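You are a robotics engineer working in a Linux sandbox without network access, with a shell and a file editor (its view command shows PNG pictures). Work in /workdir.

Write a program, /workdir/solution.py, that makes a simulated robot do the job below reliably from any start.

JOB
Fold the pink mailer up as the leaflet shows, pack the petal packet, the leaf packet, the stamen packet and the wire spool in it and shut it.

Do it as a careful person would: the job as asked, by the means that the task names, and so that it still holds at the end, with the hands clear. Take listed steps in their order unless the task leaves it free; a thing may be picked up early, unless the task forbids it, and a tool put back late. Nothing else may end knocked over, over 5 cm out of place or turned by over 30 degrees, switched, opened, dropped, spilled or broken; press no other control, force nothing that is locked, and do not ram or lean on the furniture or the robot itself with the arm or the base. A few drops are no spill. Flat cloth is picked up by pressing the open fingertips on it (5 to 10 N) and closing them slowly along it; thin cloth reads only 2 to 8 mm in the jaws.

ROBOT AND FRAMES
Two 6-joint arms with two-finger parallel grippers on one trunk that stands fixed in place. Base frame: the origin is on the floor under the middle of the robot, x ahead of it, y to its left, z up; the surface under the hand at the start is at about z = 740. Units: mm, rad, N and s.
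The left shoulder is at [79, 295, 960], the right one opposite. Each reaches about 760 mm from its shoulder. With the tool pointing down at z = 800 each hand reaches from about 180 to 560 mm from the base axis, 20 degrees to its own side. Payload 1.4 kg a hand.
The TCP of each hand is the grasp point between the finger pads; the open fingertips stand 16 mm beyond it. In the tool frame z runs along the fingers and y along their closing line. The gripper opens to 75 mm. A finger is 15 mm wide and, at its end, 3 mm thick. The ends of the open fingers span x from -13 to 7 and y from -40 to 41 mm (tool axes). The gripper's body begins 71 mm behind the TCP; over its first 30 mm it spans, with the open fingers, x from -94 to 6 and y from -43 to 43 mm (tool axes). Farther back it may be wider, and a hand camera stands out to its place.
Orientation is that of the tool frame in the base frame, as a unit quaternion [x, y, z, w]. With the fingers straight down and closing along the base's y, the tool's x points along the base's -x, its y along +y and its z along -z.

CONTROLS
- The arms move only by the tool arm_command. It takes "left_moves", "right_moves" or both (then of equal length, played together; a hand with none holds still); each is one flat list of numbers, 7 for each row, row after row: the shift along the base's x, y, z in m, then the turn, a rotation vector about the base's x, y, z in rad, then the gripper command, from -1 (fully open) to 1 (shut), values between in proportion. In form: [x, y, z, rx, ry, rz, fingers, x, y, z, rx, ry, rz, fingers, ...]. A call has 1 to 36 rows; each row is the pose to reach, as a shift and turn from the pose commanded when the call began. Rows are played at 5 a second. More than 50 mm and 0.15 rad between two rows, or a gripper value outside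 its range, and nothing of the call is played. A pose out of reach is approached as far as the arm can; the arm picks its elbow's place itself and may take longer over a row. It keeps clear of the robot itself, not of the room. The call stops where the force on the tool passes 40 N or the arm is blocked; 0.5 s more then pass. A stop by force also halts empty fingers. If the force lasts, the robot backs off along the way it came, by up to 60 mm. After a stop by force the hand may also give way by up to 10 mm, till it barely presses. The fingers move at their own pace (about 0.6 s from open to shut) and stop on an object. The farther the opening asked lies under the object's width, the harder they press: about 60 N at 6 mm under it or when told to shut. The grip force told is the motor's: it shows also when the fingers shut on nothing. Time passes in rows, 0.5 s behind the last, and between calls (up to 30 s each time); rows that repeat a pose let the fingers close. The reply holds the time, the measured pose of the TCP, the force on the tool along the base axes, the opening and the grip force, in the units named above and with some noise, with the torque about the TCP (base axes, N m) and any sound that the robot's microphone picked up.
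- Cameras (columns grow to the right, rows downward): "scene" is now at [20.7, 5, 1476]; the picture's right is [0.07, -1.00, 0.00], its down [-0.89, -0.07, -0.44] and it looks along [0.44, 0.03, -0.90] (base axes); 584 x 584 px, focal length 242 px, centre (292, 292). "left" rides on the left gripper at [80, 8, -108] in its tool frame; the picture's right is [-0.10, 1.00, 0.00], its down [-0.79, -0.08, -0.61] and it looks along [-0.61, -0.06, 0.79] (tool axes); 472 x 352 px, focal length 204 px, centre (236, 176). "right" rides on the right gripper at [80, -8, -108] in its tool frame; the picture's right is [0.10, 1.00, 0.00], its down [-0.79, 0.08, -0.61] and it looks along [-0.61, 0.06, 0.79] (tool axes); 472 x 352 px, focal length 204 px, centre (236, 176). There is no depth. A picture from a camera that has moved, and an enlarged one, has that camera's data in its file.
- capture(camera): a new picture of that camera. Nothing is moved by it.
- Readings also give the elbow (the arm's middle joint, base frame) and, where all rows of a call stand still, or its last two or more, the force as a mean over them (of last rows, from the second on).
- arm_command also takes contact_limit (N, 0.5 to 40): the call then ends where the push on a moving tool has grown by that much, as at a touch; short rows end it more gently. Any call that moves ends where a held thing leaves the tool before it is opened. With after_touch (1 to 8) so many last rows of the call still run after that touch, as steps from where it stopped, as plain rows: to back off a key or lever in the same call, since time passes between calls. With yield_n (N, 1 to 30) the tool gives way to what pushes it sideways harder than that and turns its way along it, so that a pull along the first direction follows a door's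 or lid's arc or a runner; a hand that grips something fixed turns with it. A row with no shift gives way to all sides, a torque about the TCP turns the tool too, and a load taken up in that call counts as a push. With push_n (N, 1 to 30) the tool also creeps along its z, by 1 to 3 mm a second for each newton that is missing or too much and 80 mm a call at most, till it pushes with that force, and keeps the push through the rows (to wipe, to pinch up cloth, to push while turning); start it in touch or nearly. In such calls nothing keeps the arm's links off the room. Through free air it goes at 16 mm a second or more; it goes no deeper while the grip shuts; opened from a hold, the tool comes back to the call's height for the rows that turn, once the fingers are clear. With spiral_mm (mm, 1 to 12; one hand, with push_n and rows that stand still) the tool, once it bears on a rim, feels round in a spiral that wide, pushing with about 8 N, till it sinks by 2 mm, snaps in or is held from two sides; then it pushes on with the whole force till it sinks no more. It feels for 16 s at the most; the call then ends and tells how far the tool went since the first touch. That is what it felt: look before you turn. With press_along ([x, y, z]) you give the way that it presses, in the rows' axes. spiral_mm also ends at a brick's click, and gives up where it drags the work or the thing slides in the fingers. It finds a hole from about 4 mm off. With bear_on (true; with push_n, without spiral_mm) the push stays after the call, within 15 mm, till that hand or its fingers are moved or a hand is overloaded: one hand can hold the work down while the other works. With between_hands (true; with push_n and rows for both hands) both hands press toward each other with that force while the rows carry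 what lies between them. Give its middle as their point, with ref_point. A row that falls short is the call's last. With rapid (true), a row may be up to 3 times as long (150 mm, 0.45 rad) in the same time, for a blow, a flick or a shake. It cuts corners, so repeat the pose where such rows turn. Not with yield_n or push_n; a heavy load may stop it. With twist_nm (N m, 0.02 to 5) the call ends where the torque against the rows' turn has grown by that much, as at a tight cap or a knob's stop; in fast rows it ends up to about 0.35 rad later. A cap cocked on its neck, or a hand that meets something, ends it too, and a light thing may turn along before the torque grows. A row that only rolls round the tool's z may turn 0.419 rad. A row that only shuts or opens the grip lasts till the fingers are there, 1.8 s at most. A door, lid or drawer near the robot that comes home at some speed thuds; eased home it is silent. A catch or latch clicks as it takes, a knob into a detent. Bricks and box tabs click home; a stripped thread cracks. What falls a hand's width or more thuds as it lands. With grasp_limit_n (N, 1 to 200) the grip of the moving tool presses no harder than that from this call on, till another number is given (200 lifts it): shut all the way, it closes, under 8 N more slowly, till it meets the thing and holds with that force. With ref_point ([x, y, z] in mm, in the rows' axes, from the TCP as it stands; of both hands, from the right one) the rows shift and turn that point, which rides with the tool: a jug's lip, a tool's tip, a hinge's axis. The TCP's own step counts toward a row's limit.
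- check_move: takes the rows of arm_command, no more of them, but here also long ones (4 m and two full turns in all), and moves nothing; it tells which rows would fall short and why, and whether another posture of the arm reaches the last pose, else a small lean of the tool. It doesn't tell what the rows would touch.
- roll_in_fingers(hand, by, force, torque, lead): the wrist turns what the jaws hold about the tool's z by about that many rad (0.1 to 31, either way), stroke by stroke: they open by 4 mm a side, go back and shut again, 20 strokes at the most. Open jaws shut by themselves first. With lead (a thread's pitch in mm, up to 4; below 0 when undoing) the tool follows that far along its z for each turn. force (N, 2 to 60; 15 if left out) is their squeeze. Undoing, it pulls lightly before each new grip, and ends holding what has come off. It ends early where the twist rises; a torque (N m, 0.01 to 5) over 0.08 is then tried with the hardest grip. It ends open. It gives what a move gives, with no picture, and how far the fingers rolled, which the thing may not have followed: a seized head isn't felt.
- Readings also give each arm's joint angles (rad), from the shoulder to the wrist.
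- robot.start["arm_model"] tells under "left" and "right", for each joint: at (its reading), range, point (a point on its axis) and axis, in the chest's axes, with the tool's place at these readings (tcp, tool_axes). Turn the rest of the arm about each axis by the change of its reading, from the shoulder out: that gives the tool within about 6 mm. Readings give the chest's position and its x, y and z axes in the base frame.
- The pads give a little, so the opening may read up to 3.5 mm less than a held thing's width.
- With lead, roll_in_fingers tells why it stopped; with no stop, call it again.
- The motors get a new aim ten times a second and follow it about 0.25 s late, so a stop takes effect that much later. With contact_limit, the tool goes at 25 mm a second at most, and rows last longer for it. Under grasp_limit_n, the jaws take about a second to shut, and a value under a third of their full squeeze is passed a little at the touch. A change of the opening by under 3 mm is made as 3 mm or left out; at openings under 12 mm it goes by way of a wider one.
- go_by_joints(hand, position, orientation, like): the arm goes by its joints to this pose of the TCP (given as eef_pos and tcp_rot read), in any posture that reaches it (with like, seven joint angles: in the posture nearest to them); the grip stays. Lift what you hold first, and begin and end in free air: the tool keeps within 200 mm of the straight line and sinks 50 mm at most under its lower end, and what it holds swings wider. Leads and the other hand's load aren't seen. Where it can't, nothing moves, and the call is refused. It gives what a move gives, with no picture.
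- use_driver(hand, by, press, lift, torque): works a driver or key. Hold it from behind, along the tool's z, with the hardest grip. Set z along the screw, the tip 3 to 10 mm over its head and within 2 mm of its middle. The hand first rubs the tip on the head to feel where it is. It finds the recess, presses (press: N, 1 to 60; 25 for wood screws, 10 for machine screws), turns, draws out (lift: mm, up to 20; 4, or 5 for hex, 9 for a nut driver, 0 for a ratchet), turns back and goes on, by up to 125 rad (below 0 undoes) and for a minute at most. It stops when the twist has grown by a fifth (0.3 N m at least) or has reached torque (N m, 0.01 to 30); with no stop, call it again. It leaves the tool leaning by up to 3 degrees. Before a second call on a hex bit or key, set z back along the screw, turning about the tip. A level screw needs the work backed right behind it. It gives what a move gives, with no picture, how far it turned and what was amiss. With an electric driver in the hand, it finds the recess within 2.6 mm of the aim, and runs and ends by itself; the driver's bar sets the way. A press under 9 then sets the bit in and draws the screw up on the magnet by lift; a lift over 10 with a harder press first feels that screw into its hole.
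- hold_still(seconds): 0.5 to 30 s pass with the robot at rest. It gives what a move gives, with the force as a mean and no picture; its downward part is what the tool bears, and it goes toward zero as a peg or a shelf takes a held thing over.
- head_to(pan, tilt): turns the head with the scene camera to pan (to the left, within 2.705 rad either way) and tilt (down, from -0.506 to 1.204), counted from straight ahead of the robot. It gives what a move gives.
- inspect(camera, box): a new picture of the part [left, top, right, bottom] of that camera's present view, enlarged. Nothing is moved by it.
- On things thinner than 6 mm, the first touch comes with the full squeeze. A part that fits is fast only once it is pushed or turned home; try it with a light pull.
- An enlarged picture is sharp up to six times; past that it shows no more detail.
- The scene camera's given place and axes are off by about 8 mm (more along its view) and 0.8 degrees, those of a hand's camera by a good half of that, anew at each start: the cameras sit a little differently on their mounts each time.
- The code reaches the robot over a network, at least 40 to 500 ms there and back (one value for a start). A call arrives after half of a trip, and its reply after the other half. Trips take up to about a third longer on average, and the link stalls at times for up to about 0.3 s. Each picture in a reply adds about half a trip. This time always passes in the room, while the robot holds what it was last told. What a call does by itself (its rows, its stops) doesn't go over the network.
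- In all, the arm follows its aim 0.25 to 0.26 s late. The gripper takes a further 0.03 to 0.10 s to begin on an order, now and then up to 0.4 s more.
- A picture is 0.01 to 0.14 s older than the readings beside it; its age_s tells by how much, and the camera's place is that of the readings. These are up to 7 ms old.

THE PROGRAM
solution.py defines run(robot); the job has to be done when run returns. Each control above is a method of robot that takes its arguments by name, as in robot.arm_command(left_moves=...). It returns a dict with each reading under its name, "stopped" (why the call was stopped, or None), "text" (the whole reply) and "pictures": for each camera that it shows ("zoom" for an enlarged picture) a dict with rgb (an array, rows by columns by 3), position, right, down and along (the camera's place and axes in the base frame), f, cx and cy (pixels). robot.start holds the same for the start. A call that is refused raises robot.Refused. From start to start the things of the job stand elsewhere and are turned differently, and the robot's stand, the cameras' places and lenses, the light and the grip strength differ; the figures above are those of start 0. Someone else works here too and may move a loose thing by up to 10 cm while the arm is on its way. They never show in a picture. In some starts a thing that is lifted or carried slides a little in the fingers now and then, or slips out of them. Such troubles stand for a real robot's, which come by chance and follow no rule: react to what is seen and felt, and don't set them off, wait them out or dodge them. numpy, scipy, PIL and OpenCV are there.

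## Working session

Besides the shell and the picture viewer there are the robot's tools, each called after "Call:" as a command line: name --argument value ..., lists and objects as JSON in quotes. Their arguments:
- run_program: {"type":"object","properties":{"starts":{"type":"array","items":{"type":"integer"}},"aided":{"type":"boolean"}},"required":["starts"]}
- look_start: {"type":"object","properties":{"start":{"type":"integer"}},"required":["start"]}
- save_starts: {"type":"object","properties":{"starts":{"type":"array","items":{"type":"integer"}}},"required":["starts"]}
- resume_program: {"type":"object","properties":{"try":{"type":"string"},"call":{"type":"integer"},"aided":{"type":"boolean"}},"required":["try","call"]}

Start 0 reads:
time_s: 0.0
left_eef_pos: [325.0, 225.2, 949.5]
left_tcp_rot: [0.004, 1.0, 0.004, 0.002]
left_wrist_force: [-0.1, 0.2, 0.4]
left_ft_torque: [0.0, 0.01, 0.03]
left_opening: 75.0
left_finger_force: 0.1
left_joint angles: [0.244, 0.18, 0.0, 1.749, 1.211, 1.58, 0.236]
left_elbow: [125.3, 284.1, 1219.9]
right_eef_pos: [256.2, -86.7, 993.9]
right_tcp_rot: [-0.006, 1.0, 0.005, -0.003]
right_wrist_force: [0.2, 0.7, -0.3]
right_ft_torque: [0.03, 0.0, 0.01]
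right_opening: 75.0
right_finger_force: 0.2
right_joint angles: [0.721, 0.187, 0.0, 1.566, 1.386, 1.559, 0.709]
right_elbow: [112.1, -254.0, 1219.1]
chest position: [0.1, -0.1, 960.0]
chest axes: [[1.0, 0.0004, 0.0], [-0.0004, 1.0, 0.0], [0.0, 0.0, 1.0]]
head pan, tilt: [0.073, 1.112]
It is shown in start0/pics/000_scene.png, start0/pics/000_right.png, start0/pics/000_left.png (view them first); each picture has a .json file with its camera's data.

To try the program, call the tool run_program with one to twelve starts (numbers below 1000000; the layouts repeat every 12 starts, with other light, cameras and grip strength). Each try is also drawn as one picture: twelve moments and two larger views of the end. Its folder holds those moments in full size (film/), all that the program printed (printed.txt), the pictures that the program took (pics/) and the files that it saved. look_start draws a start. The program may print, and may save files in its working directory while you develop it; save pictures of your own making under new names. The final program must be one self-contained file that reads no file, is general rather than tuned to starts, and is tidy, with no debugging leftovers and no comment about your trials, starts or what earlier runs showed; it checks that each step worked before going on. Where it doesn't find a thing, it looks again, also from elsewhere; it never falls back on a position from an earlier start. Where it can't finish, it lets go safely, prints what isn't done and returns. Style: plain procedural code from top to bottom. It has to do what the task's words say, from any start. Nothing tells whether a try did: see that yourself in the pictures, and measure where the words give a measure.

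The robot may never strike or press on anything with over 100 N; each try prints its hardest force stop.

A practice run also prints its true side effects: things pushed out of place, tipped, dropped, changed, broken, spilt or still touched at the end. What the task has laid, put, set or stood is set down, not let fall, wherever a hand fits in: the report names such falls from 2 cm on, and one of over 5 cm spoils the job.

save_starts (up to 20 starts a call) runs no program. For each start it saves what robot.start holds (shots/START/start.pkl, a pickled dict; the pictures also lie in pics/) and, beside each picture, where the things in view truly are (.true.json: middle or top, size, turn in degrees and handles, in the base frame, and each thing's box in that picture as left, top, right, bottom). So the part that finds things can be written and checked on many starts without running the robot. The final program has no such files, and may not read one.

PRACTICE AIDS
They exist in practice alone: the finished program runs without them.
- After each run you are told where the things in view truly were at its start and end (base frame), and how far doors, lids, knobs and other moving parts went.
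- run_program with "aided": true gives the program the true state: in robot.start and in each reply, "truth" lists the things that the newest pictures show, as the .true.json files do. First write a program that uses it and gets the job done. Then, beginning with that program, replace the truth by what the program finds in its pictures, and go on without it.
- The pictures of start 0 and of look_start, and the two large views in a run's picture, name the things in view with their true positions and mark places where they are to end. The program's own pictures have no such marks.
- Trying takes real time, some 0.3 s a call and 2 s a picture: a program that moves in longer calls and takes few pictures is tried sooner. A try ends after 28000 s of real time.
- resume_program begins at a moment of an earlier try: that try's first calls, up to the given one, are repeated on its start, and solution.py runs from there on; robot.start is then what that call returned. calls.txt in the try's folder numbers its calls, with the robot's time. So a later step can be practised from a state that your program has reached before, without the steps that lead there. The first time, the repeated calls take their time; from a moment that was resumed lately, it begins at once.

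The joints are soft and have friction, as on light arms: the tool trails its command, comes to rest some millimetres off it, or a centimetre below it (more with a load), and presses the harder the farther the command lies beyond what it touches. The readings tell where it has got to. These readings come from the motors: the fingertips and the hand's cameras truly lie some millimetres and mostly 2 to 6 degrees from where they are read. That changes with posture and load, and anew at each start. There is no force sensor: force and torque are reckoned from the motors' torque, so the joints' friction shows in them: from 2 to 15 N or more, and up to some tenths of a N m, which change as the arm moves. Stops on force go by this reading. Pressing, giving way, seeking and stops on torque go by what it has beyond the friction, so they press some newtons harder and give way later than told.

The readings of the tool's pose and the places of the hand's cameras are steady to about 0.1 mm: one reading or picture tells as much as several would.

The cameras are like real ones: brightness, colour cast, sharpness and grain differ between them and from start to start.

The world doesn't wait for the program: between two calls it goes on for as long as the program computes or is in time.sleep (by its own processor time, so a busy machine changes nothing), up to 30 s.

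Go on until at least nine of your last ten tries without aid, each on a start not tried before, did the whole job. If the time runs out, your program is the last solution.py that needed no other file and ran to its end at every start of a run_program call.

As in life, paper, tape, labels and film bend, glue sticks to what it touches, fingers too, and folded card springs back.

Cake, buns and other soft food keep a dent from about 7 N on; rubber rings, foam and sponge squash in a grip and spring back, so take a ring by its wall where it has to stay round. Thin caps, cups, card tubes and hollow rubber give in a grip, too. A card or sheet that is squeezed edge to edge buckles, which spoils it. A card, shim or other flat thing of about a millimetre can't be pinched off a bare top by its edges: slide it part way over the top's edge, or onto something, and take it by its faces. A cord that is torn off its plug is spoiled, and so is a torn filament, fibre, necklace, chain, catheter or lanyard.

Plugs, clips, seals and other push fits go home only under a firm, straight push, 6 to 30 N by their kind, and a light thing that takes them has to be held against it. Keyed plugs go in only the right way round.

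```bash
cd /workdir; ls -laR . | head -50; cat start0/pics/*.json
```

```text
.:
total 16
drwxr-xr-x  4 agent agent 4096 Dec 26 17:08 .
drwxr-xr-x 22 root  root  4096 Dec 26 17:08 ..
drwxr-xr-x  2 agent agent 4096 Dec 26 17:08 pics
drwxr-xr-x  3 agent agent 4096 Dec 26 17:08 start0

./pics:
total 8
drwxr-xr-x 2 agent agent 4096 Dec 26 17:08 .
drwxr-xr-x 4 agent agent 4096 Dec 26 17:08 ..

./start0:
total 12
drwxr-xr-x 3 agent agent 4096 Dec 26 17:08 .
drwxr-xr-x 4 agent agent 4096 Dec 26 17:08 ..
drwxr-xr-x 2 agent agent 4096 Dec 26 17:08 pics

./start0/pics:
total 932
drwxr-xr-x 2 agent agent   4096 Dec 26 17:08 .
drwxr-xr-x 3 agent agent   4096 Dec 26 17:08 ..
-rw-r--r-- 1 agent agent    197 Jan  1  1970 000_left.json
-rw-r--r-- 1 agent agent 245237 Jan  1  1970 000_left.png
-rw-r--r-- 1 agent agent    194 Jan  1  1970 000_right.json
-rw-r--r-- 1 agent agent 268636 Jan  1  1970 000_right.png
-rw-r--r-- 1 agent agent    193 Jan  1  1970 000_scene.json
-rw-r--r-- 1 agent agent 416995 Jan  1  1970 000_scene.png
{"position": [244.7, 232.5, 1057.4], "right": [0.1034, 0.9946, 0.0102], "down": [0.7845, -0.0879, 0.6138], "along": [0.6114, -0.0554, -0.7894], "f": 204.4, "cx": 236.0, "cy": 176.0, "age_s": 0.105}{"position": [176.9, -96.9, 1101.8], "right": [-0.1119, 0.9936, 0.0116], "down": [0.7891, 0.0818, 0.6088], "along": [0.604, 0.0773, -0.7933], "f": 204.4, "cx": 236.0, "cy": 176.0, "age_s": 0.12}{"position": [20.7, 5.0, 1476.0], "right": [0.0741, -0.9973, 0.0], "down": [-0.8943, -0.0664, -0.4425], "along": [0.4413, 0.0328, -0.8968], "f": 241.9, "cx": 292.0, "cy": 292.0, "age_s": 0.097}
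```

View /workdir/start0/pics/000_scene.png

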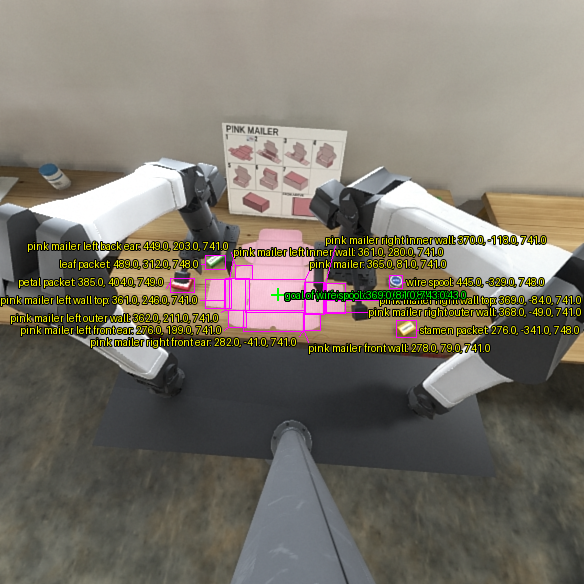

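View /workdir/start0/pics/000_right.png

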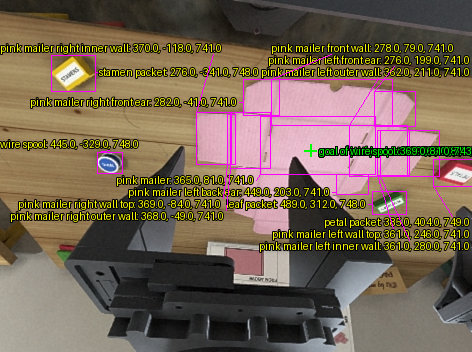

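View /workdir/start0/pics/000_left.png

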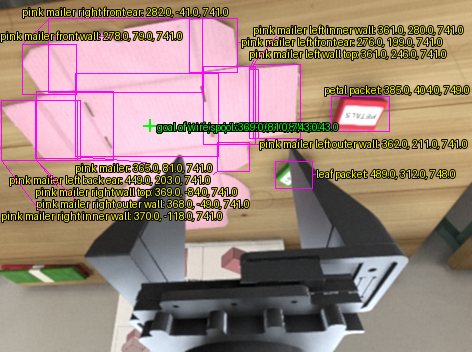

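Call:
save_starts --starts '[0,1,2,3,4,5,6,7,8,9,10,11]'

```text
shots/0: start.pkl, pics/000_scene.true.json, pics/000_right.true.json, pics/000_left.true.json
shots/1: start.pkl, pics/000_scene.true.json, pics/000_right.true.json, pics/000_left.true.json
shots/2: start.pkl, pics/000_scene.true.json, pics/000_right.true.json, pics/000_left.true.json
shots/3: start.pkl, pics/000_scene.true.json, pics/000_right.true.json, pics/000_left.true.json
shots/4: start.pkl, pics/000_scene.true.json, pics/000_right.true.json, pics/000_left.true.json
shots/5: start.pkl, pics/000_scene.true.json, pics/000_right.true.json, pics/000_left.true.json
shots/6: start.pkl, pics/000_scene.true.json, pics/000_right.true.json, pics/000_left.true.json
shots/7: start.pkl, pics/000_scene.true.json, pics/000_right.true.json, pics/000_left.true.json
shots/8: start.pkl, pics/000_scene.true.json, pics/000_right.true.json, pics/000_left.true.json
shots/9: start.pkl, pics/000_scene.true.json, pics/000_right.true.json, pics/000_left.true.json
shots/10: start.pkl, pics/000_scene.true.json, pics/000_right.true.json, pics/000_left.true.json
shots/11: start.pkl, pics/000_scene.true.json, pics/000_right.true.json, pics/000_left.true.json
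```

```bash
cd /workdir; ls -R shots | head -30; cat shots/0/pics/*scene.true.json; nproc; free -g; python3 -c "import cv2,scipy,numpy,sys;print(cv2.__version__,scipy.__version__,numpy.__version__,sys.version)"; pip list 2>/dev/null
```

```text
shots:
0
1
10
11
2
3
4
5
6
7
8
9

shots/0:
pics
start.pkl

shots/0/pics:
000_left.json
000_left.png
000_left.true.json
000_right.json
000_right.png
000_right.true.json
000_scene.json
000_scene.png
000_scene.true.json

shots/1:
{"time_s": 0.0, "things": [{"name": "pink mailer", "centre": [365.0, 81.0, 741.0], "size": [196.0, 113.0, 3.0], "yaw": -89.0, "tilt": 0, "foot_top_z": [740.0, 743.0], "box": [245, 279, 305, 312]}, {"name": "petal packet", "centre": [385.0, 404.0, 749.0], "size": [64.0, 46.0, 18.0], "yaw": -99.0, "tilt": 0, "foot_top_z": [740.0, 758.0], "box": [170, 278, 194, 292]}, {"name": "pink mailer inside", "top": [369.0, 81.0, 743.0], "size": [152.0, 86.0], "yaw": -89.0}, {"name": "leaf packet", "centre": [489.0, 312.0, 748.0], "size": [60.0, 36.0, 17.0], "yaw": 140.0, "tilt": 0, "foot_top_z": [740.0, 757.0], "box": [205, 255, 225, 269]}, {"name": "stamen packet", "centre": [276.0, -341.0, 748.0], "size": [50.0, 30.0, 17.0], "yaw": 123.0, "tilt": 0, "foot_top_z": [740.0, 757.0], "box": [396, 320, 416, 337]}, {"name": "wire spool", "centre": [445.0, -329.0, 748.0], "size": [40.0, 40.0, 17.0], "yaw": -89.0, "tilt": 0, "foot_top_z": [740.0, 757.0], "box": [389, 275, 402, 288]}, {"name": "pink mailer left outer wall", "centre": [362.0, 211.0, 741.0], "moves": "turns", "axis": [1.0, 0.02, 0.0], "pivot": [363.0, 179.0, 741.0], "now": -0.0, "shut_open": [90.0, 0.0], "box": [225, 278, 249, 310]}, {"name": "pink mailer left wall top", "centre": [361.0, 246.0, 741.0], "moves": "turns", "axis": [1.0, 0.02, 0.0], "pivot": [361.0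, 242.0, 741.0], "now": 0.0, "shut_open": [90.0, 0.0], "box": [224, 279, 231, 308]}, {"name": "pink mailer left front ear", "centre": [276.0, 199.0, 741.0], "handles": [[279.0, 218.0, 741.0]], "moves": "turns", "axis": [1.0, 0.02, 0.0], "pivot": [274.0, 173.0, 741.0], "now": -0.0, "shut_open": [90.0, 0.0], "box": [228, 310, 246, 327]}, {"name": "pink mailer left inner wall", "centre": [361.0, 280.0, 741.0], "handles": [[360.0, 303.0, 741.0]], "moves": "turns", "axis": [1.0, 0.02, 0.0], "pivot": [361.0, 249.0, 741.0], "now": 0.0, "shut_open": [90.0, 0.0], "box": [205, 279, 229, 308]}, {"name": "pink mailer left back ear", "centre": [449.0, 203.0, 741.0], "handles": [[445.0, 222.0, 741.0]], "moves": "turns", "axis": [1.0, 0.02, 0.0], "pivot": [452.0, 178.0, 741.0], "now": 0.0, "shut_open": [90.0, 0.0], "box": [235, 265, 252, 279]}, {"name": "pink mailer right front ear", "centre": [282.0, -41.0, 741.0], "handles": [[286.0, -61.0, 741.0]], "moves": "turns", "axis": [-1.0, -0.02, 0.0], "pivot": [279.0, -16.0, 741.0], "now": -0.0, "shut_open": [90.0, 0.0], "box": [303, 313, 320, 330]}, {"name": "pink mailer front wall", "centre": [278.0, 79.0, 741.0], "moves": "turns", "axis": [-0.02, 1.0, 0.0], "pivot": [309.0, 79.0, 741.0], "now": 0.0, "shut_open": [90.0, 0.0], "box": [243, 310, 304, 331]}, {"name": "pink mailer right wall top", "centre": [369.0, -84.0, 741.0], "moves": "turns", "axis": [-1.0, -0.02, 0.0], "pivot": [369.0, -81.0, 741.0], "now": 0.0, "shut_open": [90.0, 0.0], "box": [323, 283, 326, 313]}, {"name": "pink mailer right outer wall", "centre": [368.0, -49.0, 741.0], "moves": "turns", "axis": [-1.0, -0.02, 0.0], "pivot": [368.0, -18.0, 741.0], "now": -0.0, "shut_open": [90.0, 0.0], "box": [304, 282, 324, 314]}, {"name": "pink mailer right inner wall", "centre": [370.0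, -118.0, 741.0], "handles": [[371.0, -142.0, 741.0]], "moves": "turns", "axis": [-1.0, -0.02, 0.0], "pivot": [369.0, -87.0, 741.0], "now": 0.0, "shut_open": [90.0, 0.0], "box": [325, 283, 345, 313]}]}2
               total        used        free      shared  buff/cache   available
Mem:               3           0           3           0           0           3
Swap:              0           0           0
4.12.0 1.16.1 2.3.5 3.13.15 (main, Aug  5 2026, 12:25:43) [GCC 15.3.0]
```

```bash
cd /workdir; cat > show_true.py <<'E'
import json,sys,glob
for s in sys.argv[1:]:
    seen={}
    for f in sorted(glob.glob(f'shots/{s}/pics/*.true.json')):
        for t in json.load(open(f))['things']:
            t=dict(t); t.pop('box',None); seen[t['name']]=t
    print('start',s)
    for n,t in seen.items():
        print(' ',n,{k:v for k,v in t.items() if k not in('name','moves','tilt')})
E
python3 show_true.py 0; for s in 1 2 3 4 5 6 7 8 9 10 11; do python3 show_true.py $s | grep -v -E "wall|ear|inside" | sed "s/'foot_top_z'/z/" ; done; python3 -c "
import pickle
d=pickle.load(open('shots/0/start.pkl','rb'))
for k,v in d.items():
    if k!='pictures': print(k,str(v)[:1500])
"
```

```text
start 0
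  pink mailer {'centre': [365.0, 81.0, 741.0], 'size': [196.0, 113.0, 3.0], 'yaw': -89.0, 'foot_top_z': [740.0, 743.0]}
  petal packet {'centre': [385.0, 404.0, 749.0], 'size': [64.0, 46.0, 18.0], 'yaw': -99.0, 'foot_top_z': [740.0, 758.0]}
  pink mailer inside {'top': [369.0, 81.0, 743.0], 'size': [152.0, 86.0], 'yaw': -89.0}
  leaf packet {'centre': [489.0, 312.0, 748.0], 'size': [60.0, 36.0, 17.0], 'yaw': 140.0, 'foot_top_z': [740.0, 757.0]}
  stamen packet {'centre': [276.0, -341.0, 748.0], 'size': [50.0, 30.0, 17.0], 'yaw': 123.0, 'foot_top_z': [740.0, 757.0]}
  wire spool {'centre': [445.0, -329.0, 748.0], 'size': [40.0, 40.0, 17.0], 'yaw': -89.0, 'foot_top_z': [740.0, 757.0]}
  pink mailer left outer wall {'centre': [362.0, 211.0, 741.0], 'axis': [1.0, 0.02, 0.0], 'pivot': [363.0, 179.0, 741.0], 'now': -0.0, 'shut_open': [90.0, 0.0]}
  pink mailer left wall top {'centre': [361.0, 246.0, 741.0], 'axis': [1.0, 0.02, 0.0], 'pivot': [361.0, 242.0, 741.0], 'now': 0.0, 'shut_open': [90.0, 0.0]}
  pink mailer left front ear {'centre': [276.0, 199.0, 741.0], 'handles': [[279.0, 218.0, 741.0]], 'axis': [1.0, 0.02, 0.0], 'pivot': [274.0, 173.0, 741.0], 'now': -0.0, 'shut_open': [90.0, 0.0]}
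  pink mailer left inner wall {'centre': [361.0, 280.0, 741.0], 'handles': [[360.0, 303.0, 741.0]], 'axis': [1.0, 0.02, 0.0], 'pivot': [361.0, 249.0, 741.0], 'now': 0.0, 'shut_open': [90.0, 0.0]}
  pink mailer left back ear {'centre': [449.0, 203.0, 741.0], 'handles': [[445.0, 222.0, 741.0]], 'axis': [1.0, 0.02, 0.0], 'pivot': [452.0, 178.0, 741.0], 'now': 0.0, 'shut_open': [90.0, 0.0]}
  pink mailer right front ear {'centre': [282.0, -41.0, 741.0], 'handles': [[286.0, -61.0, 741.0]], 'axis': [-1.0, -0.02, 0.0], 'pivot': [279.0, -16.0, 741.0], 'now': -0.0, 'shut_open': [90.0, 0.0]}
  pink mailer front wall {'centre': [278.0, 79.0, 741.0], 'axis': [-0.02, 1.0, 0.0], 'pivot': [309.0, 79.0, 741.0], 'now': 0.0, 'shut_open': [90.0, 0.0]}
  pink mailer right wall top {'centre': [369.0, -84.0, 741.0], 'axis': [-1.0, -0.02, 0.0], 'pivot': [369.0, -81.0, 741.0], 'now': 0.0, 'shut_open': [90.0, 0.0]}
  pink mailer right outer wall {'centre': [368.0, -49.0, 741.0], 'axis': [-1.0, -0.02, 0.0], 'pivot': [368.0, -18.0, 741.0], 'now': -0.0, 'shut_open': [90.0, 0.0]}
  pink mailer right inner wall {'centre': [370.0, -118.0, 741.0], 'handles': [[371.0, -142.0, 741.0]], 'axis': [-1.0, -0.02, 0.0], 'pivot': [369.0, -87.0, 741.0], 'now': 0.0, 'shut_open': [90.0, 0.0]}
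start 1
  pink mailer {'centre': [392.0, 17.0, 741.0], 'size': [196.0, 113.0, 3.0], 'yaw': -173.0, z: [740.0, 743.0]}
  petal packet {'centre': [461.0, 209.0, 749.0], 'size': [64.0, 46.0, 18.0], 'yaw': -44.0, z: [740.0, 758.0]}
  leaf packet {'centre': [343.0, 247.0, 748.0], 'size': [60.0, 36.0, 17.0], 'yaw': 144.0, z: [740.0, 757.0]}
  stamen packet {'centre': [327.0, -395.0, 748.0], 'size': [50.0, 30.0, 17.0], 'yaw': -92.0, z: [740.0, 757.0]}
  wire spool {'centre': [249.0, -177.0, 748.0], 'size': [40.0, 40.0, 17.0], 'yaw': -5.0, z: [740.0, 757.0]}
  pink mailer lid {'centre': [412.0, -157.0, 741.0], 'axis': [-0.99, -0.12, 0.0], 'pivot': [406.0, -102.0, 741.0], 'now': -0.0, 'shut_open': [90.0, 0.0]}
  pink mailer tuck flap {'centre': [422.0, -239.0, 741.0], 'handles': [[424.0, -259.0, 741.0]], 'axis': [-0.99, -0.12, 0.0], 'pivot': [419.0, -211.0, 741.0], 'now': -0.0, 'shut_open': [90.0, 0.0]}
  pink mailer right lid wing {'centre': [303.0, -170.0, 741.0], 'handles': [[281.0, -184.0, 741.0]], 'axis': [-0.12, 0.99, 0.0], 'pivot': [326.0, -165.0, 741.0], 'now': 0.0, 'shut_open': [90.0, 0.0]}
  pink mailer left lid wing {'centre': [522.0, -144.0, 741.0], 'handles': [[546.0, -153.0, 741.0]], 'axis': [0.12, -0.99, 0.0], 'pivot': [498.0, -145.0, 741.0], 'now': 0.0, 'shut_open': [90.0, 0.0]}
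start 2
  pink mailer {'centre': [496.0, -92.0, 741.0], 'size': [196.0, 113.0, 3.0], 'yaw': 96.0, z: [740.0, 743.0]}
  petal packet {'centre': [310.0, 100.0, 749.0], 'size': [64.0, 46.0, 18.0], 'yaw': -113.0, z: [740.0, 758.0]}
  leaf packet {'centre': [493.0, 305.0, 748.0], 'size': [60.0, 36.0, 17.0], 'yaw': -118.0, z: [740.0, 757.0]}
  stamen packet {'centre': [354.0, -412.0, 748.0], 'size': [50.0, 30.0, 17.0], 'yaw': 56.0, z: [740.0, 757.0]}
  wire spool {'centre': [276.0, -437.0, 748.0], 'size': [40.0, 40.0, 17.0], 'yaw': -152.0, z: [740.0, 757.0]}
  pink mailer right lid wing {'centre': [310.0, -1.0, 741.0], 'handles': [[296.0, 20.0, 741.0]], 'axis': [0.99, 0.11, 0.0], 'pivot': [315.0, -24.0, 741.0], 'now': 0.0, 'shut_open': [90.0, 0.0]}
  pink mailer left lid wing {'centre': [334.0, -220.0, 741.0], 'handles': [[325.0, -244.0, 741.0]], 'axis': [-0.99, -0.11, 0.0], 'pivot': [333.0, -197.0, 741.0], 'now': 0.0, 'shut_open': [90.0, 0.0]}
  pink mailer lid {'centre': [322.0, -111.0, 741.0], 'axis': [-0.11, 0.99, 0.0], 'pivot': [377.0, -105.0, 741.0], 'now': -0.0, 'shut_open': [90.0, 0.0]}
  pink mailer tuck flap {'centre': [240.0, -120.0, 741.0], 'handles': [[220.0, -122.0, 741.0]], 'axis': [-0.11, 0.99, 0.0], 'pivot': [268.0, -117.0, 741.0], 'now': -0.0, 'shut_open': [90.0, 0.0]}
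start 3
  pink mailer {'centre': [392.0, 37.0, 741.0], 'size': [196.0, 113.0, 3.0], 'yaw': 115.0, z: [740.0, 743.0]}
  petal packet {'centre': [334.0, 346.0, 749.0], 'size': [64.0, 46.0, 18.0], 'yaw': 26.0, z: [740.0, 758.0]}
  leaf packet {'centre': [482.0, 262.0, 748.0], 'size': [60.0, 36.0, 17.0], 'yaw': 82.0, z: [740.0, 757.0]}
  stamen packet {'centre': [596.0, -251.0, 748.0], 'size': [50.0, 30.0, 17.0], 'yaw': -68.0, z: [740.0, 757.0]}
  wire spool {'centre': [393.0, -253.0, 748.0], 'size': [40.0, 40.0, 17.0], 'yaw': 167.0, z: [740.0, 757.0]}
  pink mailer left lid wing {'centre': [281.0, -137.0, 741.0], 'handles': [[280.0, -162.0, 741.0]], 'axis': [-0.91, -0.42, 0.0], 'pivot': [273.0, -115.0, 741.0], 'now': 0.0, 'shut_open': [90.0, 0.0]}
  pink mailer lid {'centre': [234.0, -37.0, 741.0], 'axis': [-0.42, 0.91, 0.0], 'pivot': [284.0, -14.0, 741.0], 'now': -0.0, 'shut_open': [90.0, 0.0]}
start 4
  pink mailer {'centre': [457.0, -83.0, 741.0], 'size': [196.0, 113.0, 3.0], 'yaw': -87.0, z: [740.0, 743.0]}
  petal packet {'centre': [401.0, 248.0, 749.0], 'size': [64.0, 46.0, 18.0], 'yaw': -6.0, z: [740.0, 758.0]}
  leaf packet {'centre': [579.0, 212.0, 748.0], 'size': [60.0, 36.0, 17.0], 'yaw': -8.0, z: [740.0, 757.0]}
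  stamen packet {'centre': [587.0, -330.0, 748.0], 'size': [50.0, 30.0, 17.0], 'yaw': -20.0, z: [740.0, 757.0]}
  wire spool {'centre': [418.0, -429.0, 748.0], 'size': [40.0, 40.0, 17.0], 'yaw': 154.0, z: [740.0, 757.0]}
start 5
  pink mailer {'centre': [375.0, 28.0, 741.0], 'size': [196.0, 113.0, 3.0], 'yaw': -63.0, z: [740.0, 743.0]}
  petal packet {'centre': [414.0, 375.0, 749.0], 'size': [64.0, 46.0, 18.0], 'yaw': 166.0, z: [740.0, 758.0]}
  leaf packet {'centre': [560.0, 277.0, 748.0], 'size': [60.0, 36.0, 17.0], 'yaw': -22.0, z: [740.0, 757.0]}
  stamen packet {'centre': [419.0, -349.0, 748.0], 'size': [50.0, 30.0, 17.0], 'yaw': -17.0, z: [740.0, 757.0]}
  wire spool {'centre': [609.0, -137.0, 748.0], 'size': [40.0, 40.0, 17.0], 'yaw': 54.0, z: [740.0, 757.0]}
  pink mailer left lid wing {'centre': [480.0, 206.0, 741.0], 'handles': [[480.0, 231.0, 741.0]], 'axis': [0.89, 0.46, 0.0], 'pivot': [489.0, 184.0, 741.0], 'now': 0.0, 'shut_open': [90.0, 0.0]}
start 6
  pink mailer {'centre': [472.0, -49.0, 741.0], 'size': [196.0, 113.0, 3.0], 'yaw': -109.0, z: [740.0, 743.0]}
  petal packet {'centre': [362.0, 204.0, 749.0], 'size': [64.0, 46.0, 18.0], 'yaw': 80.0, z: [740.0, 758.0]}
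  leaf packet {'centre': [599.0, 268.0, 748.0], 'size': [60.0, 36.0, 17.0], 'yaw': -51.0, z: [740.0, 757.0]}
  stamen packet {'centre': [490.0, -348.0, 748.0], 'size': [50.0, 30.0, 17.0], 'yaw': 105.0, z: [740.0, 757.0]}
  wire spool {'centre': [378.0, -328.0, 748.0], 'size': [40.0, 40.0, 17.0], 'yaw': -147.0, z: [740.0, 757.0]}
start 7
  pink mailer {'centre': [469.0, -69.0, 741.0], 'size': [196.0, 113.0, 3.0], 'yaw': -126.0, z: [740.0, 743.0]}
  petal packet {'centre': [461.0, 170.0, 749.0], 'size': [64.0, 46.0, 18.0], 'yaw': 114.0, z: [740.0, 758.0]}
  leaf packet {'centre': [555.0, 212.0, 748.0], 'size': [60.0, 36.0, 17.0], 'yaw': -96.0, z: [740.0, 757.0]}
  stamen packet {'centre': [414.0, -343.0, 748.0], 'size': [50.0, 30.0, 17.0], 'yaw': 97.0, z: [740.0, 757.0]}
  wire spool {'centre': [666.0, -404.0, 748.0], 'size': [40.0, 40.0, 17.0], 'yaw': 68.0, z: [740.0, 757.0]}
start 8
  pink mailer {'centre': [336.0, -20.0, 741.0], 'size': [196.0, 113.0, 3.0], 'yaw': -173.0, z: [740.0, 743.0]}
  petal packet {'centre': [299.0, 227.0, 749.0], 'size': [64.0, 46.0, 18.0], 'yaw': -92.0, z: [740.0, 758.0]}
  leaf packet {'centre': [505.0, 178.0, 748.0], 'size': [60.0, 36.0, 17.0], 'yaw': -134.0, z: [740.0, 757.0]}
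  stamen packet {'centre': [447.0, -442.0, 748.0], 'size': [50.0, 30.0, 17.0], 'yaw': -155.0, z: [740.0, 757.0]}
  wire spool {'centre': [223.0, -444.0, 748.0], 'size': [40.0, 40.0, 17.0], 'yaw': 158.0, z: [740.0, 757.0]}
  pink mailer lid {'centre': [357.0, -193.0, 741.0], 'axis': [-0.99, -0.12, 0.0], 'pivot': [350.0, -139.0, 741.0], 'now': -0.0, 'shut_open': [90.0, 0.0]}
  pink mailer tuck flap {'centre': [367.0, -275.0, 741.0], 'handles': [[369.0, -295.0, 741.0]], 'axis': [-0.99, -0.12, 0.0], 'pivot': [364.0, -248.0, 741.0], 'now': -0.0, 'shut_open': [90.0, 0.0]}
  pink mailer right lid wing {'centre': [248.0, -207.0, 741.0], 'handles': [[226.0, -221.0, 741.0]], 'axis': [-0.12, 0.99, 0.0], 'pivot': [270.0, -202.0, 741.0], 'now': 0.0, 'shut_open': [90.0, 0.0]}
  pink mailer left lid wing {'centre': [467.0, -180.0, 741.0], 'handles': [[490.0, -189.0, 741.0]], 'axis': [0.12, -0.99, 0.0], 'pivot': [443.0, -181.0, 741.0], 'now': 0.0, 'shut_open': [90.0, 0.0]}
start 9
  pink mailer {'centre': [390.0, -11.0, 741.0], 'size': [196.0, 113.0, 3.0], 'yaw': -133.0, z: [740.0, 743.0]}
  petal packet {'centre': [468.0, 311.0, 749.0], 'size': [64.0, 46.0, 18.0], 'yaw': 5.0, z: [740.0, 758.0]}
  leaf packet {'centre': [357.0, 245.0, 748.0], 'size': [60.0, 36.0, 17.0], 'yaw': 74.0, z: [740.0, 757.0]}
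  stamen packet {'centre': [286.0, -356.0, 748.0], 'size': [50.0, 30.0, 17.0], 'yaw': 32.0, z: [740.0, 757.0]}
  wire spool {'centre': [362.0, -353.0, 748.0], 'size': [40.0, 40.0, 17.0], 'yaw': 48.0, z: [740.0, 757.0]}
  pink mailer right lid wing {'centre': [443.0, -210.0, 741.0], 'handles': [[436.0, -235.0, 741.0]], 'axis': [-0.73, 0.68, 0.0], 'pivot': [458.0, -192.0, 741.0], 'now': 0.0, 'shut_open': [90.0, 0.0]}
start 10
  pink mailer {'centre': [338.0, 95.0, 741.0], 'size': [196.0, 113.0, 3.0], 'yaw': -96.0, z: [740.0, 743.0]}
  petal packet {'centre': [455.0, 385.0, 749.0], 'size': [64.0, 46.0, 18.0], 'yaw': -42.0, z: [740.0, 758.0]}
  leaf packet {'centre': [326.0, 397.0, 748.0], 'size': [60.0, 36.0, 17.0], 'yaw': -118.0, z: [740.0, 757.0]}
  stamen packet {'centre': [490.0, -230.0, 748.0], 'size': [50.0, 30.0, 17.0], 'yaw': -122.0, z: [740.0, 757.0]}
  wire spool {'centre': [298.0, -198.0, 748.0], 'size': [40.0, 40.0, 17.0], 'yaw': -51.0, z: [740.0, 757.0]}
start 11
  pink mailer {'centre': [376.0, -20.0, 741.0], 'size': [196.0, 113.0, 3.0], 'yaw': -168.0, z: [740.0, 743.0]}
  petal packet {'centre': [261.0, 221.0, 749.0], 'size': [64.0, 46.0, 18.0], 'yaw': -69.0, z: [740.0, 758.0]}
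  leaf packet {'centre': [398.0, 224.0, 748.0], 'size': [60.0, 36.0, 17.0], 'yaw': 54.0, z: [740.0, 757.0]}
  stamen packet {'centre': [590.0, -398.0, 748.0], 'size': [50.0, 30.0, 17.0], 'yaw': -154.0, z: [740.0, 757.0]}
  wire spool {'centre': [343.0, -364.0, 748.0], 'size': [40.0, 40.0, 17.0], 'yaw': -127.0, z: [740.0, 757.0]}
  pink mailer right lid wing {'centre': [305.0, -214.0, 741.0], 'handles': [[286.0, -230.0, 741.0]], 'axis': [-0.21, 0.98, 0.0], 'pivot': [328.0, -207.0, 741.0], 'now': 0.0, 'shut_open': [90.0, 0.0]}
  pink mailer lid {'centre': [413.0, -190.0, 741.0], 'axis': [-0.98, -0.21, 0.0], 'pivot': [401.0, -136.0, 741.0], 'now': -0.0, 'shut_open': [90.0, 0.0]}
stopped None
text time_s: 0.0
left_eef_pos: [325.0, 225.2, 949.5]
left_tcp_rot: [0.004, 1.0, 0.004, 0.002]
left_wrist_force: [-0.1, 0.2, 0.4]
left_ft_torque: [0.0, 0.01, 0.03]
left_opening: 75.0
left_finger_force: 0.1
left_joint angles: [0.244, 0.18, 0.0, 1.749, 1.211, 1.58, 0.236]
left_elbow: [125.3, 284.1, 1219.9]
right_eef_pos: [256.2, -86.7, 993.9]
right_tcp_rot: [-0.006, 1.0, 0.005, -0.003]
right_wrist_force: [0.2, 0.7, -0.3]
right_ft_torque: [0.03, 0.0, 0.01]
right_opening: 75.0
right_finger_force: 0.2
right_joint angles: [0.721, 0.187, 0.0, 1.566, 1.386, 1.559, 0.709]
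right_elbow: [112.1, -254.0, 1219.1]
chest position: [0.1, -0.1, 960.0]
chest axes: [[1.0, 0.0004, 0.0], [-0.0004, 1.0, 0.0], [0.0, 0.0, 1.0]]
head pan, tilt: [0.073, 1.112]
time_s 0.0
left_eef_pos [325.0, 225.2, 949.5]
left_tcp_rot [0.004, 1.0, 0.004, 0.002]
left_wrist_force [-0.1, 0.2, 0.4]
left_ft_torque [0.0, 0.01, 0.03]
left_opening 75.0
left_finger_force 0.1
left_joint angles [0.244, 0.18, 0.0, 1.749, 1.211, 1.58, 0.236]
left_elbow [125.3, 284.1, 1219.9]
right_eef_pos [256.2, -86.7, 993.9]
right_tcp_rot [-0.006, 1.0, 0.005, -0.003]
right_wrist_force [0.2, 0.7, -0.3]
right_ft_torque [0.03, 0.0, 0.01]
right_opening 75.0
right_finger_force 0.2
right_joint angles [0.721, 0.187, 0.0, 1.566, 1.386, 1.559, 0.709]
right_elbow [112.1, -254.0, 1219.1]
chest position [0.1, -0.1, 960.0]
chest axes [[1.0, 0.0004, 0.0], [-0.0004, 1.0, 0.0], [0.0, 0.0, 1.0]]
head pan, tilt [0.073, 1.112]
arm_model {'left': {'at': [0.24347, 0.18047, 0.0, 1.74952, 1.21073, 1.58005, 0.23562], 'range': [[-2.58309, 3.01942], [-1.53589, 2.05949], [0.0, 0.0], [0.03491, 3.05433], [-1.53589, 1.53589], [0.03491, 3.10669], [-2.05949, 2.05949]], 'point': [[60.0, 300.0, -40.9], [79.4, 295.2, 0.0], [79.4, 295.2, 0.0], [125.4, 283.7, 259.7], [368.5, 223.3, 229.8], [406.9, 213.8, 155.8], [368.6, 223.7, 120.5]], 'axis': [[0.0, 0.0, -1.0], [0.2411, 0.9705, 0.0], [0.0, 0.0, 0.0], [0.2411, 0.9705, 0.0], [0.2411, 0.9705, 0.0], [0.9705, -0.2411, 0.0008], [-0.0031, -0.0089, 1.0]], 'slides': [False, False, False, False, False, False, False], 'tcp': [325.0, 225.2, -10.7], 'tool_axes': [[-1.0, 0.0079, -0.003], [0.0079, 0.9999, 0.0089], [0.0031, 0.0089, -1.0]]}, 'right': {'at': [0.72169, 0.1871, 0.0, 1.56573, 1.38632, 1.55945, 0.70913], 'range': [[-2.58309, 3.01942], [-1.53589, 2.05949], [0.0, 0.0], [0.03491, 3.05433], [-1.53589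, 1.53589], [0.03491, 3.10669], [-2.05949, 2.05949]], 'point': [[60.0, -300.0, -40.9], [75.0, -286.8, 0.0], [75.0, -286.8, 0.0], [111.9, -254.3, 259.4], [300.9, -88.0, 274.0], [330.7, -61.8, 200.1], [300.9, -87.5, 164.8]], 'axis': [[0.0, 0.0, 1.0], [-0.6606, 0.7507, 0.0], [0.0, 0.0, 0.0], [-0.6606, 0.7507, 0.0], [-0.6606, 0.7507, 0.0], [-0.7507, -0.6606, -0.0024], [-0.0057, 0.0101, -0.9999]], 'slides': [False, False, False, False, False, False, False], 'tcp': [256.1, -86.8, 34.0], 'tool_axes': [[-0.9999, -0.0126, 0.0055], [-0.0125, 0.9999, 0.0102], [-0.0057, 0.0101, -0.9999]]}}
```

```bash
cd /workdir; python3 -c "
import pickle,numpy as np
from PIL import Image
ims=[]
for s in range(12):
    d=pickle.load(open(f'shots/{s}/start.pkl','rb'))
    im=d['pictures']['scene']['rgb']
    ims.append(np.array(Image.fromarray(im).crop((92,90,492,390)).resize((500,375),Image.LANCZOS)))
Image.fromarray(np.vstack([np.hstack(ims[i*3:i*3+3]) for i in range(4)])).save('v.png')
"
```

```text
(no output)
```

View /workdir/v.png

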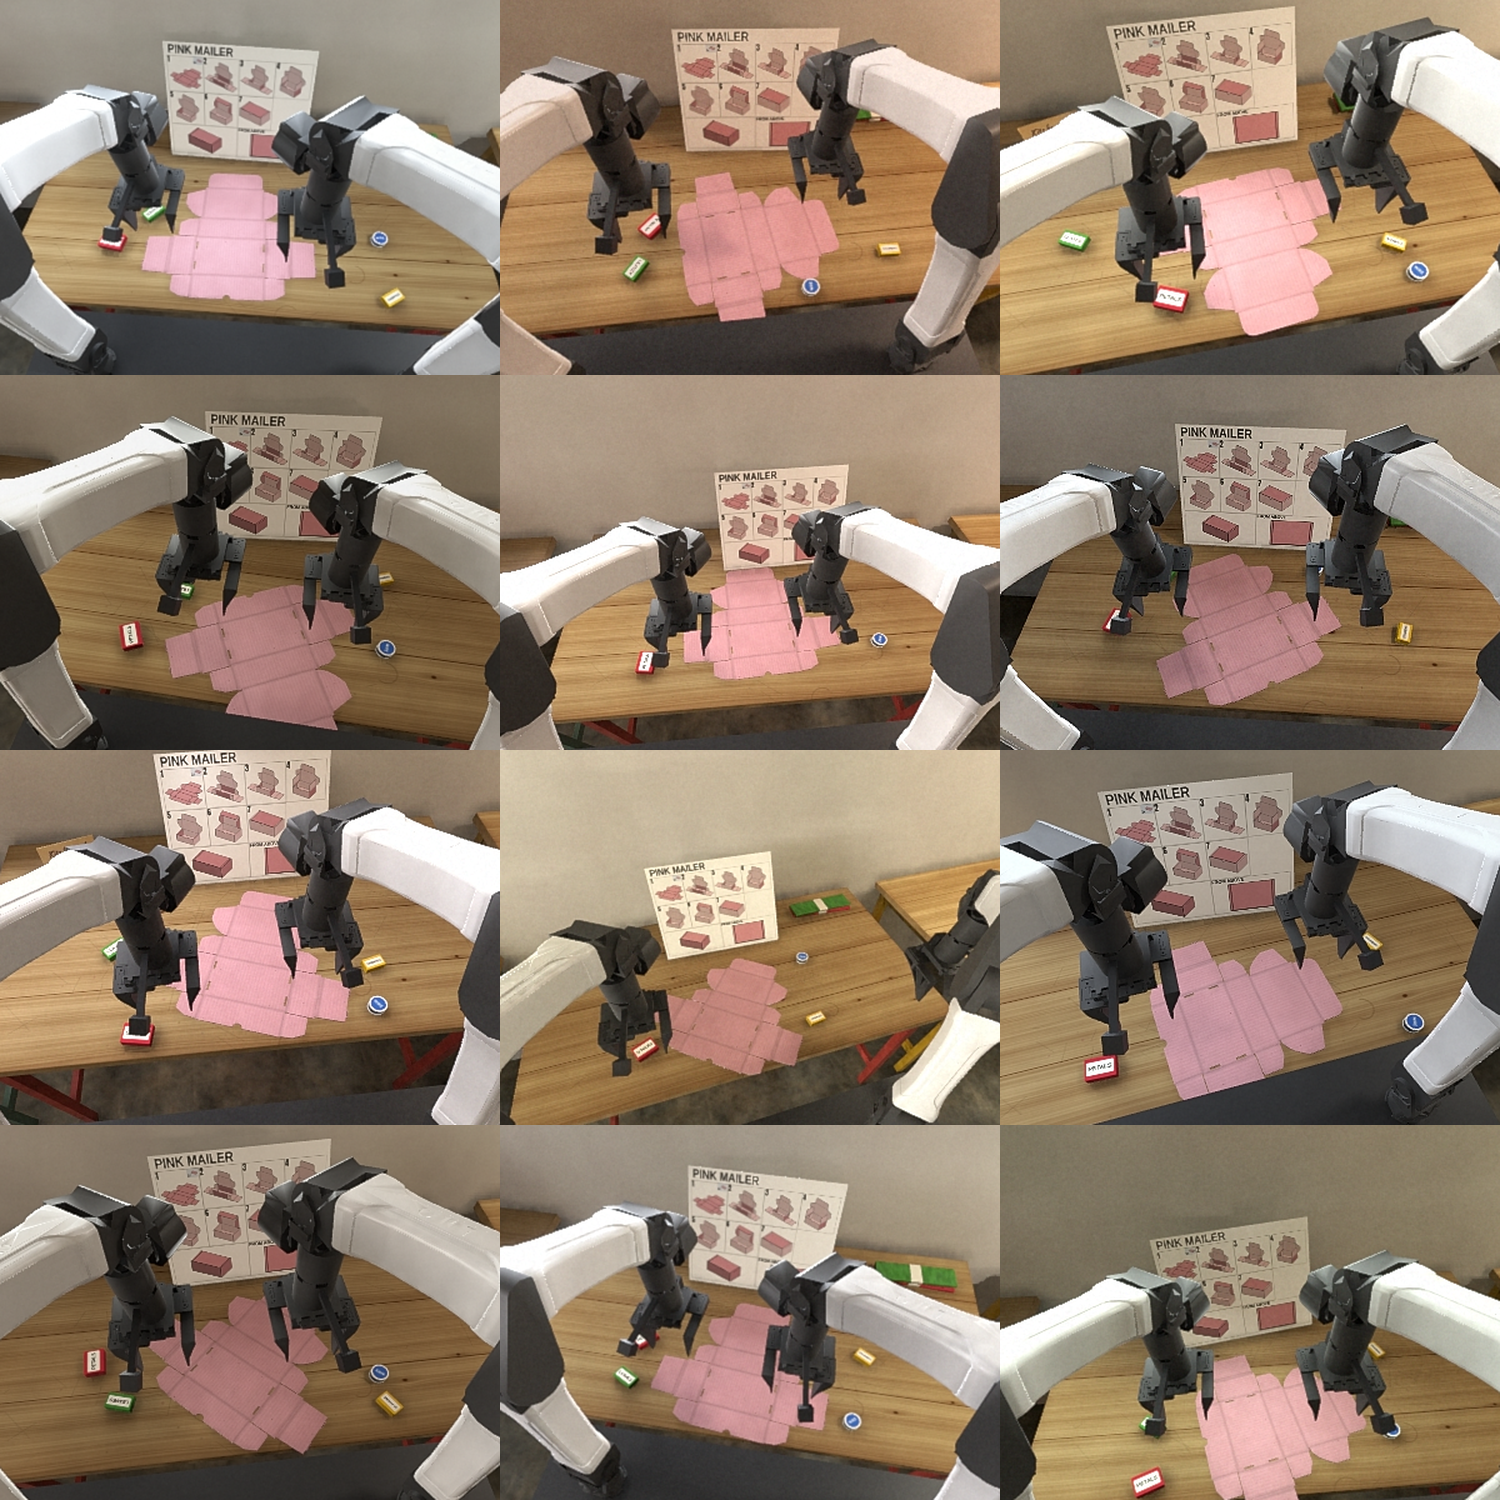

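```bash
cd /workdir; cat > solution.py <<'E'
import numpy as np
def run(robot):
    print(robot.start.get('truth'))
    r=robot.arm_command(left_moves=sum([[0,0.04*i,0.01*i,0,0,0,-1] for i in range(1,7)],[]),right_moves=sum([[0,-0.048*i,0.0*i,0,0,0,-1] for i in range(1,7)],[]))
    print(r['text']); print(r['pictures'].keys())
    r=robot.capture(camera='scene')
    print(r['text'])
    r=robot.inspect(camera='scene',box=[215,115,355,225])
    print(r['text'], {k:(v if k!='rgb' else v.shape) for k,v in r['pictures']['zoom'].items()})
    r=robot.inspect(camera='scene',box=[220,130,290,195])
    r=robot.inspect(camera='scene',box=[280,130,350,195])
    r=robot.inspect(camera='scene',box=[195,205,355,345])
    print([t for t in r.get('truth',[])])
    print([a for a in dir(robot) if not a.startswith('_')])
E
```

```text
(no output)
```

Call:
run_program --starts '[0]' --aided true

```text
start 0: the program ran to its end; ended at 5 s after 6 calls; force stops 0; side effects: none; picture: runs/002_start0/film.png
truly, at the start (base frame, mm): pink mailer middle [365.0, 81.0, 741.0], turned -89.0 degrees; petal packet middle [385.0, 404.0, 749.0], turned -99.0 degrees; pink mailer inside top [369.0, 81.0, 743.0], turned -89.0 degrees; leaf packet middle [489.0, 312.0, 748.0], turned 140.0 degrees; stamen packet middle [276.0, -341.0, 748.0], turned 123.0 degrees; wire spool middle [445.0, -329.0, 748.0], turned -89.0 degrees; pink mailer left outer wall middle [362.0, 211.0, 741.0], turned to -0.0 degrees (shut 90.0, open 0.0); pink mailer left wall top middle [361.0, 246.0, 741.0], turned to 0.0 degrees (shut 90.0, open 0.0); pink mailer left front ear middle [276.0, 199.0, 741.0], turned to -0.0 degrees (shut 90.0, open 0.0); pink mailer left inner wall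 middle [361.0, 280.0, 741.0], turned to 0.0 degrees (shut 90.0, open 0.0); pink mailer left back ear middle [449.0, 203.0, 741.0], turned to 0.0 degrees (shut 90.0, open 0.0); pink mailer right front ear middle [282.0, -41.0, 741.0], turned to -0.0 degrees (shut 90.0, open 0.0); pink mailer front wall middle [278.0, 79.0, 741.0], turned to 0.0 degrees (shut 90.0, open 0.0); pink mailer right wall top middle [369.0, -84.0, 741.0], turned to 0.0 degrees (shut 90.0, open 0.0); pink mailer right outer wall middle [368.0, -49.0, 741.0], turned to -0.0 degrees (shut 90.0, open 0.0); pink mailer right inner wall middle [370.0, -118.0, 741.0], turned to 0.0 degrees (shut 90.0, open 0.0)
truly, at the end (base frame, mm): pink mailer middle [365.0, 81.0, 741.0], turned -89.0 degrees; petal packet middle [385.0, 404.0, 749.0], turned -99.0 degrees; pink mailer inside top [369.0, 81.0, 743.0], turned -89.0 degrees; leaf packet middle [489.0, 312.0, 748.0], turned 140.0 degrees; stamen packet middle [276.0, -341.0, 748.0], turned 123.0 degrees; wire spool middle [445.0, -329.0, 748.0], turned -89.0 degrees; pink mailer left inner wall middle [361.0, 280.0, 741.0], turned to 0.0 degrees (shut 90.0, open 0.0); pink mailer left wall top middle [361.0, 246.0, 741.0], turned to 0.0 degrees (shut 90.0, open 0.0); pink mailer left outer wall middle [362.0, 211.0, 741.0], turned to -0.0 degrees (shut 90.0, open 0.0); pink mailer right inner wall middle [370.0, -118.0, 741.0], turned to 0.0 degrees (shut 90.0, open 0.0); pink mailer left front ear middle [276.0, 199.0, 741.0], turned to -0.0 degrees (shut 90.0, open 0.0); pink mailer left back ear middle [449.0, 203.0, 741.0], turned to 0.0 degrees (shut 90.0, open 0.0); pink mailer right wall top middle [369.0, -84.0, 741.0], turned to 0.0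 degrees (shut 90.0, open 0.0); pink mailer right front ear middle [282.0, -41.0, 741.0], turned to -0.0 degrees (shut 90.0, open 0.0); pink mailer right outer wall middle [368.0, -49.0, 741.0], turned to -0.0 degrees (shut 90.0, open 0.0); pink mailer left lid wing middle [537.0, 195.0, 741.0], turned to 0.0 degrees (shut 90.0, open 0.0)
truly, parts that move: pink mailer left outer wall turns from 90 (shut) to 0 (open) degrees: -0 at the start, -0 to -0 on the way, -0 at the end; pink mailer left wall top turns from 90 (shut) to 0 (open) degrees: 0 at the start, 0 to 0 on the way, 0 at the end; pink mailer left front ear turns from 90 (shut) to 0 (open) degrees: -0 at the start, -0 to -0 on the way, -0 at the end; pink mailer left inner wall turns from 90 (shut) to 0 (open) degrees: 0 at the start, 0 to 0 on the way, 0 at the end; pink mailer left back ear turns from 90 (shut) to 0 (open) degrees: 0 at the start, 0 to 0 on the way, 0 at the end; pink mailer right front ear turns from 90 (shut) to 0 (open) degrees: -0 at the start, -0 to -0 on the way, -0 at the end; pink mailer front wall turns from 90 (shut) to 0 (open) degrees: 0 at the start, 0 to 0 on the way, 0 at the end; pink mailer right wall top turns from 90 (shut) to 0 (open) degrees: 0 at the start, 0 to 0 on the way, 0 at the end
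8.0], 'size': [60.0, 36.0, 17.0], 'yaw': 140.0, 'tilt': 0, 'foot_top_z': [740.0, 757.0]}, {'name': 'stamen packet', 'centre': [276.0, -341.0, 748.0], 'size': [50.0, 30.0, 17.0], 'yaw': 123.0, 'tilt': 0, 'foot_top_z': [740.0, 757.0]}, {'name': 'wire spool', 'centre': [445.0, -329.0, 748.0], 'size': [40.0, 40.0, 17.0], 'yaw': -89.0, 'tilt': 0, 'foot_top_z': [740.0, 757.0]}, {'name': 'pink mailer left inner wall', 'centre': [361.0, 280.0, 741.0], 'handles': [[360.0, 303.0, 741.0]], 'moves': 'turns', 'axis': [1.0, 0.02, 0.0], 'pivot': [361.0, 249.0, 741.0], 'now': 0.0, 'shut_open': [90.0, 0.0]}, {'name': 'pink mailer left wall top', 'centre': [361.0, 246.0, 741.0], 'moves': 'turns', 'axis': [1.0, 0.02, 0.0], 'pivot': [361.0, 242.0, 741.0], 'now': 0.0, 'shut_open': [90.0, 0.0]}, {'name': 'pink mailer left outer wall', 'centre': [362.0, 211.0, 741.0], 'moves': 'turns', 'axis': [1.0, 0.02, 0.0], 'pivot': [363.0, 179.0, 741.0], 'now': -0.0, 'shut_open': [90.0, 0.0]}, {'name': 'pink mailer right inner wall', 'centre': [370.0, -118.0, 741.0], 'handles': [[371.0, -142.0, 741.0]], 'moves': 'turns', 'axis': [-1.0, -0.02, 0.0], 'pivot': [369.0, -87.0, 741.0], 'now': 0.0, 'shut_open': [90.0, 0.0]}, {'name': 'pink mailer left front ear', 'centre': [276.0, 199.0, 741.0], 'handles': [[279.0, 218.0, 741.0]], 'moves': 'turns', 'axis': [1.0, 0.02, 0.0], 'pivot': [274.0, 173.0, 741.0], 'now': -0.0, 'shut_open': [90.0, 0.0]}, {'name': 'pink mailer left back ear', 'centre': [449.0, 203.0, 741.0], 'handles': [[445.0, 222.0, 741.0]], 'moves': 'turns', 'axis': [1.0, 0.02, 0.0], 'pivot': [452.0, 178.0, 741.0], 'now': 0.0, 'shut_open': [90.0, 0.0]}, {'name': 'pink mailer right wall top', 'centre': [369.0, -84.0, 741.0], 'moves': 'turns', 'axis': [-1.0, -0.02, 0.0], 'pivot': [369.0, -81.0, 741.0], 'now':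 0.0, 'shut_open': [90.0, 0.0]}, {'name': 'pink mailer right front ear', 'centre': [282.0, -41.0, 741.0], 'handles': [[286.0, -61.0, 741.0]], 'moves': 'turns', 'axis': [-1.0, -0.02, 0.0], 'pivot': [279.0, -16.0, 741.0], 'now': -0.0, 'shut_open': [90.0, 0.0]}, {'name': 'pink mailer right outer wall', 'centre': [368.0, -49.0, 741.0], 'moves': 'turns', 'axis': [-1.0, -0.02, 0.0], 'pivot': [368.0, -18.0, 741.0], 'now': -0.0, 'shut_open': [90.0, 0.0]}, {'name': 'pink mailer left lid wing', 'centre': [537.0, 195.0, 741.0], 'handles': [[548.0, 218.0, 741.0]], 'moves': 'turns', 'axis': [1.0, 0.02, 0.0], 'pivot': [536.0, 172.0, 741.0], 'now': 0.0, 'shut_open': [90.0, 0.0]}]
['Refused', 'start']
```

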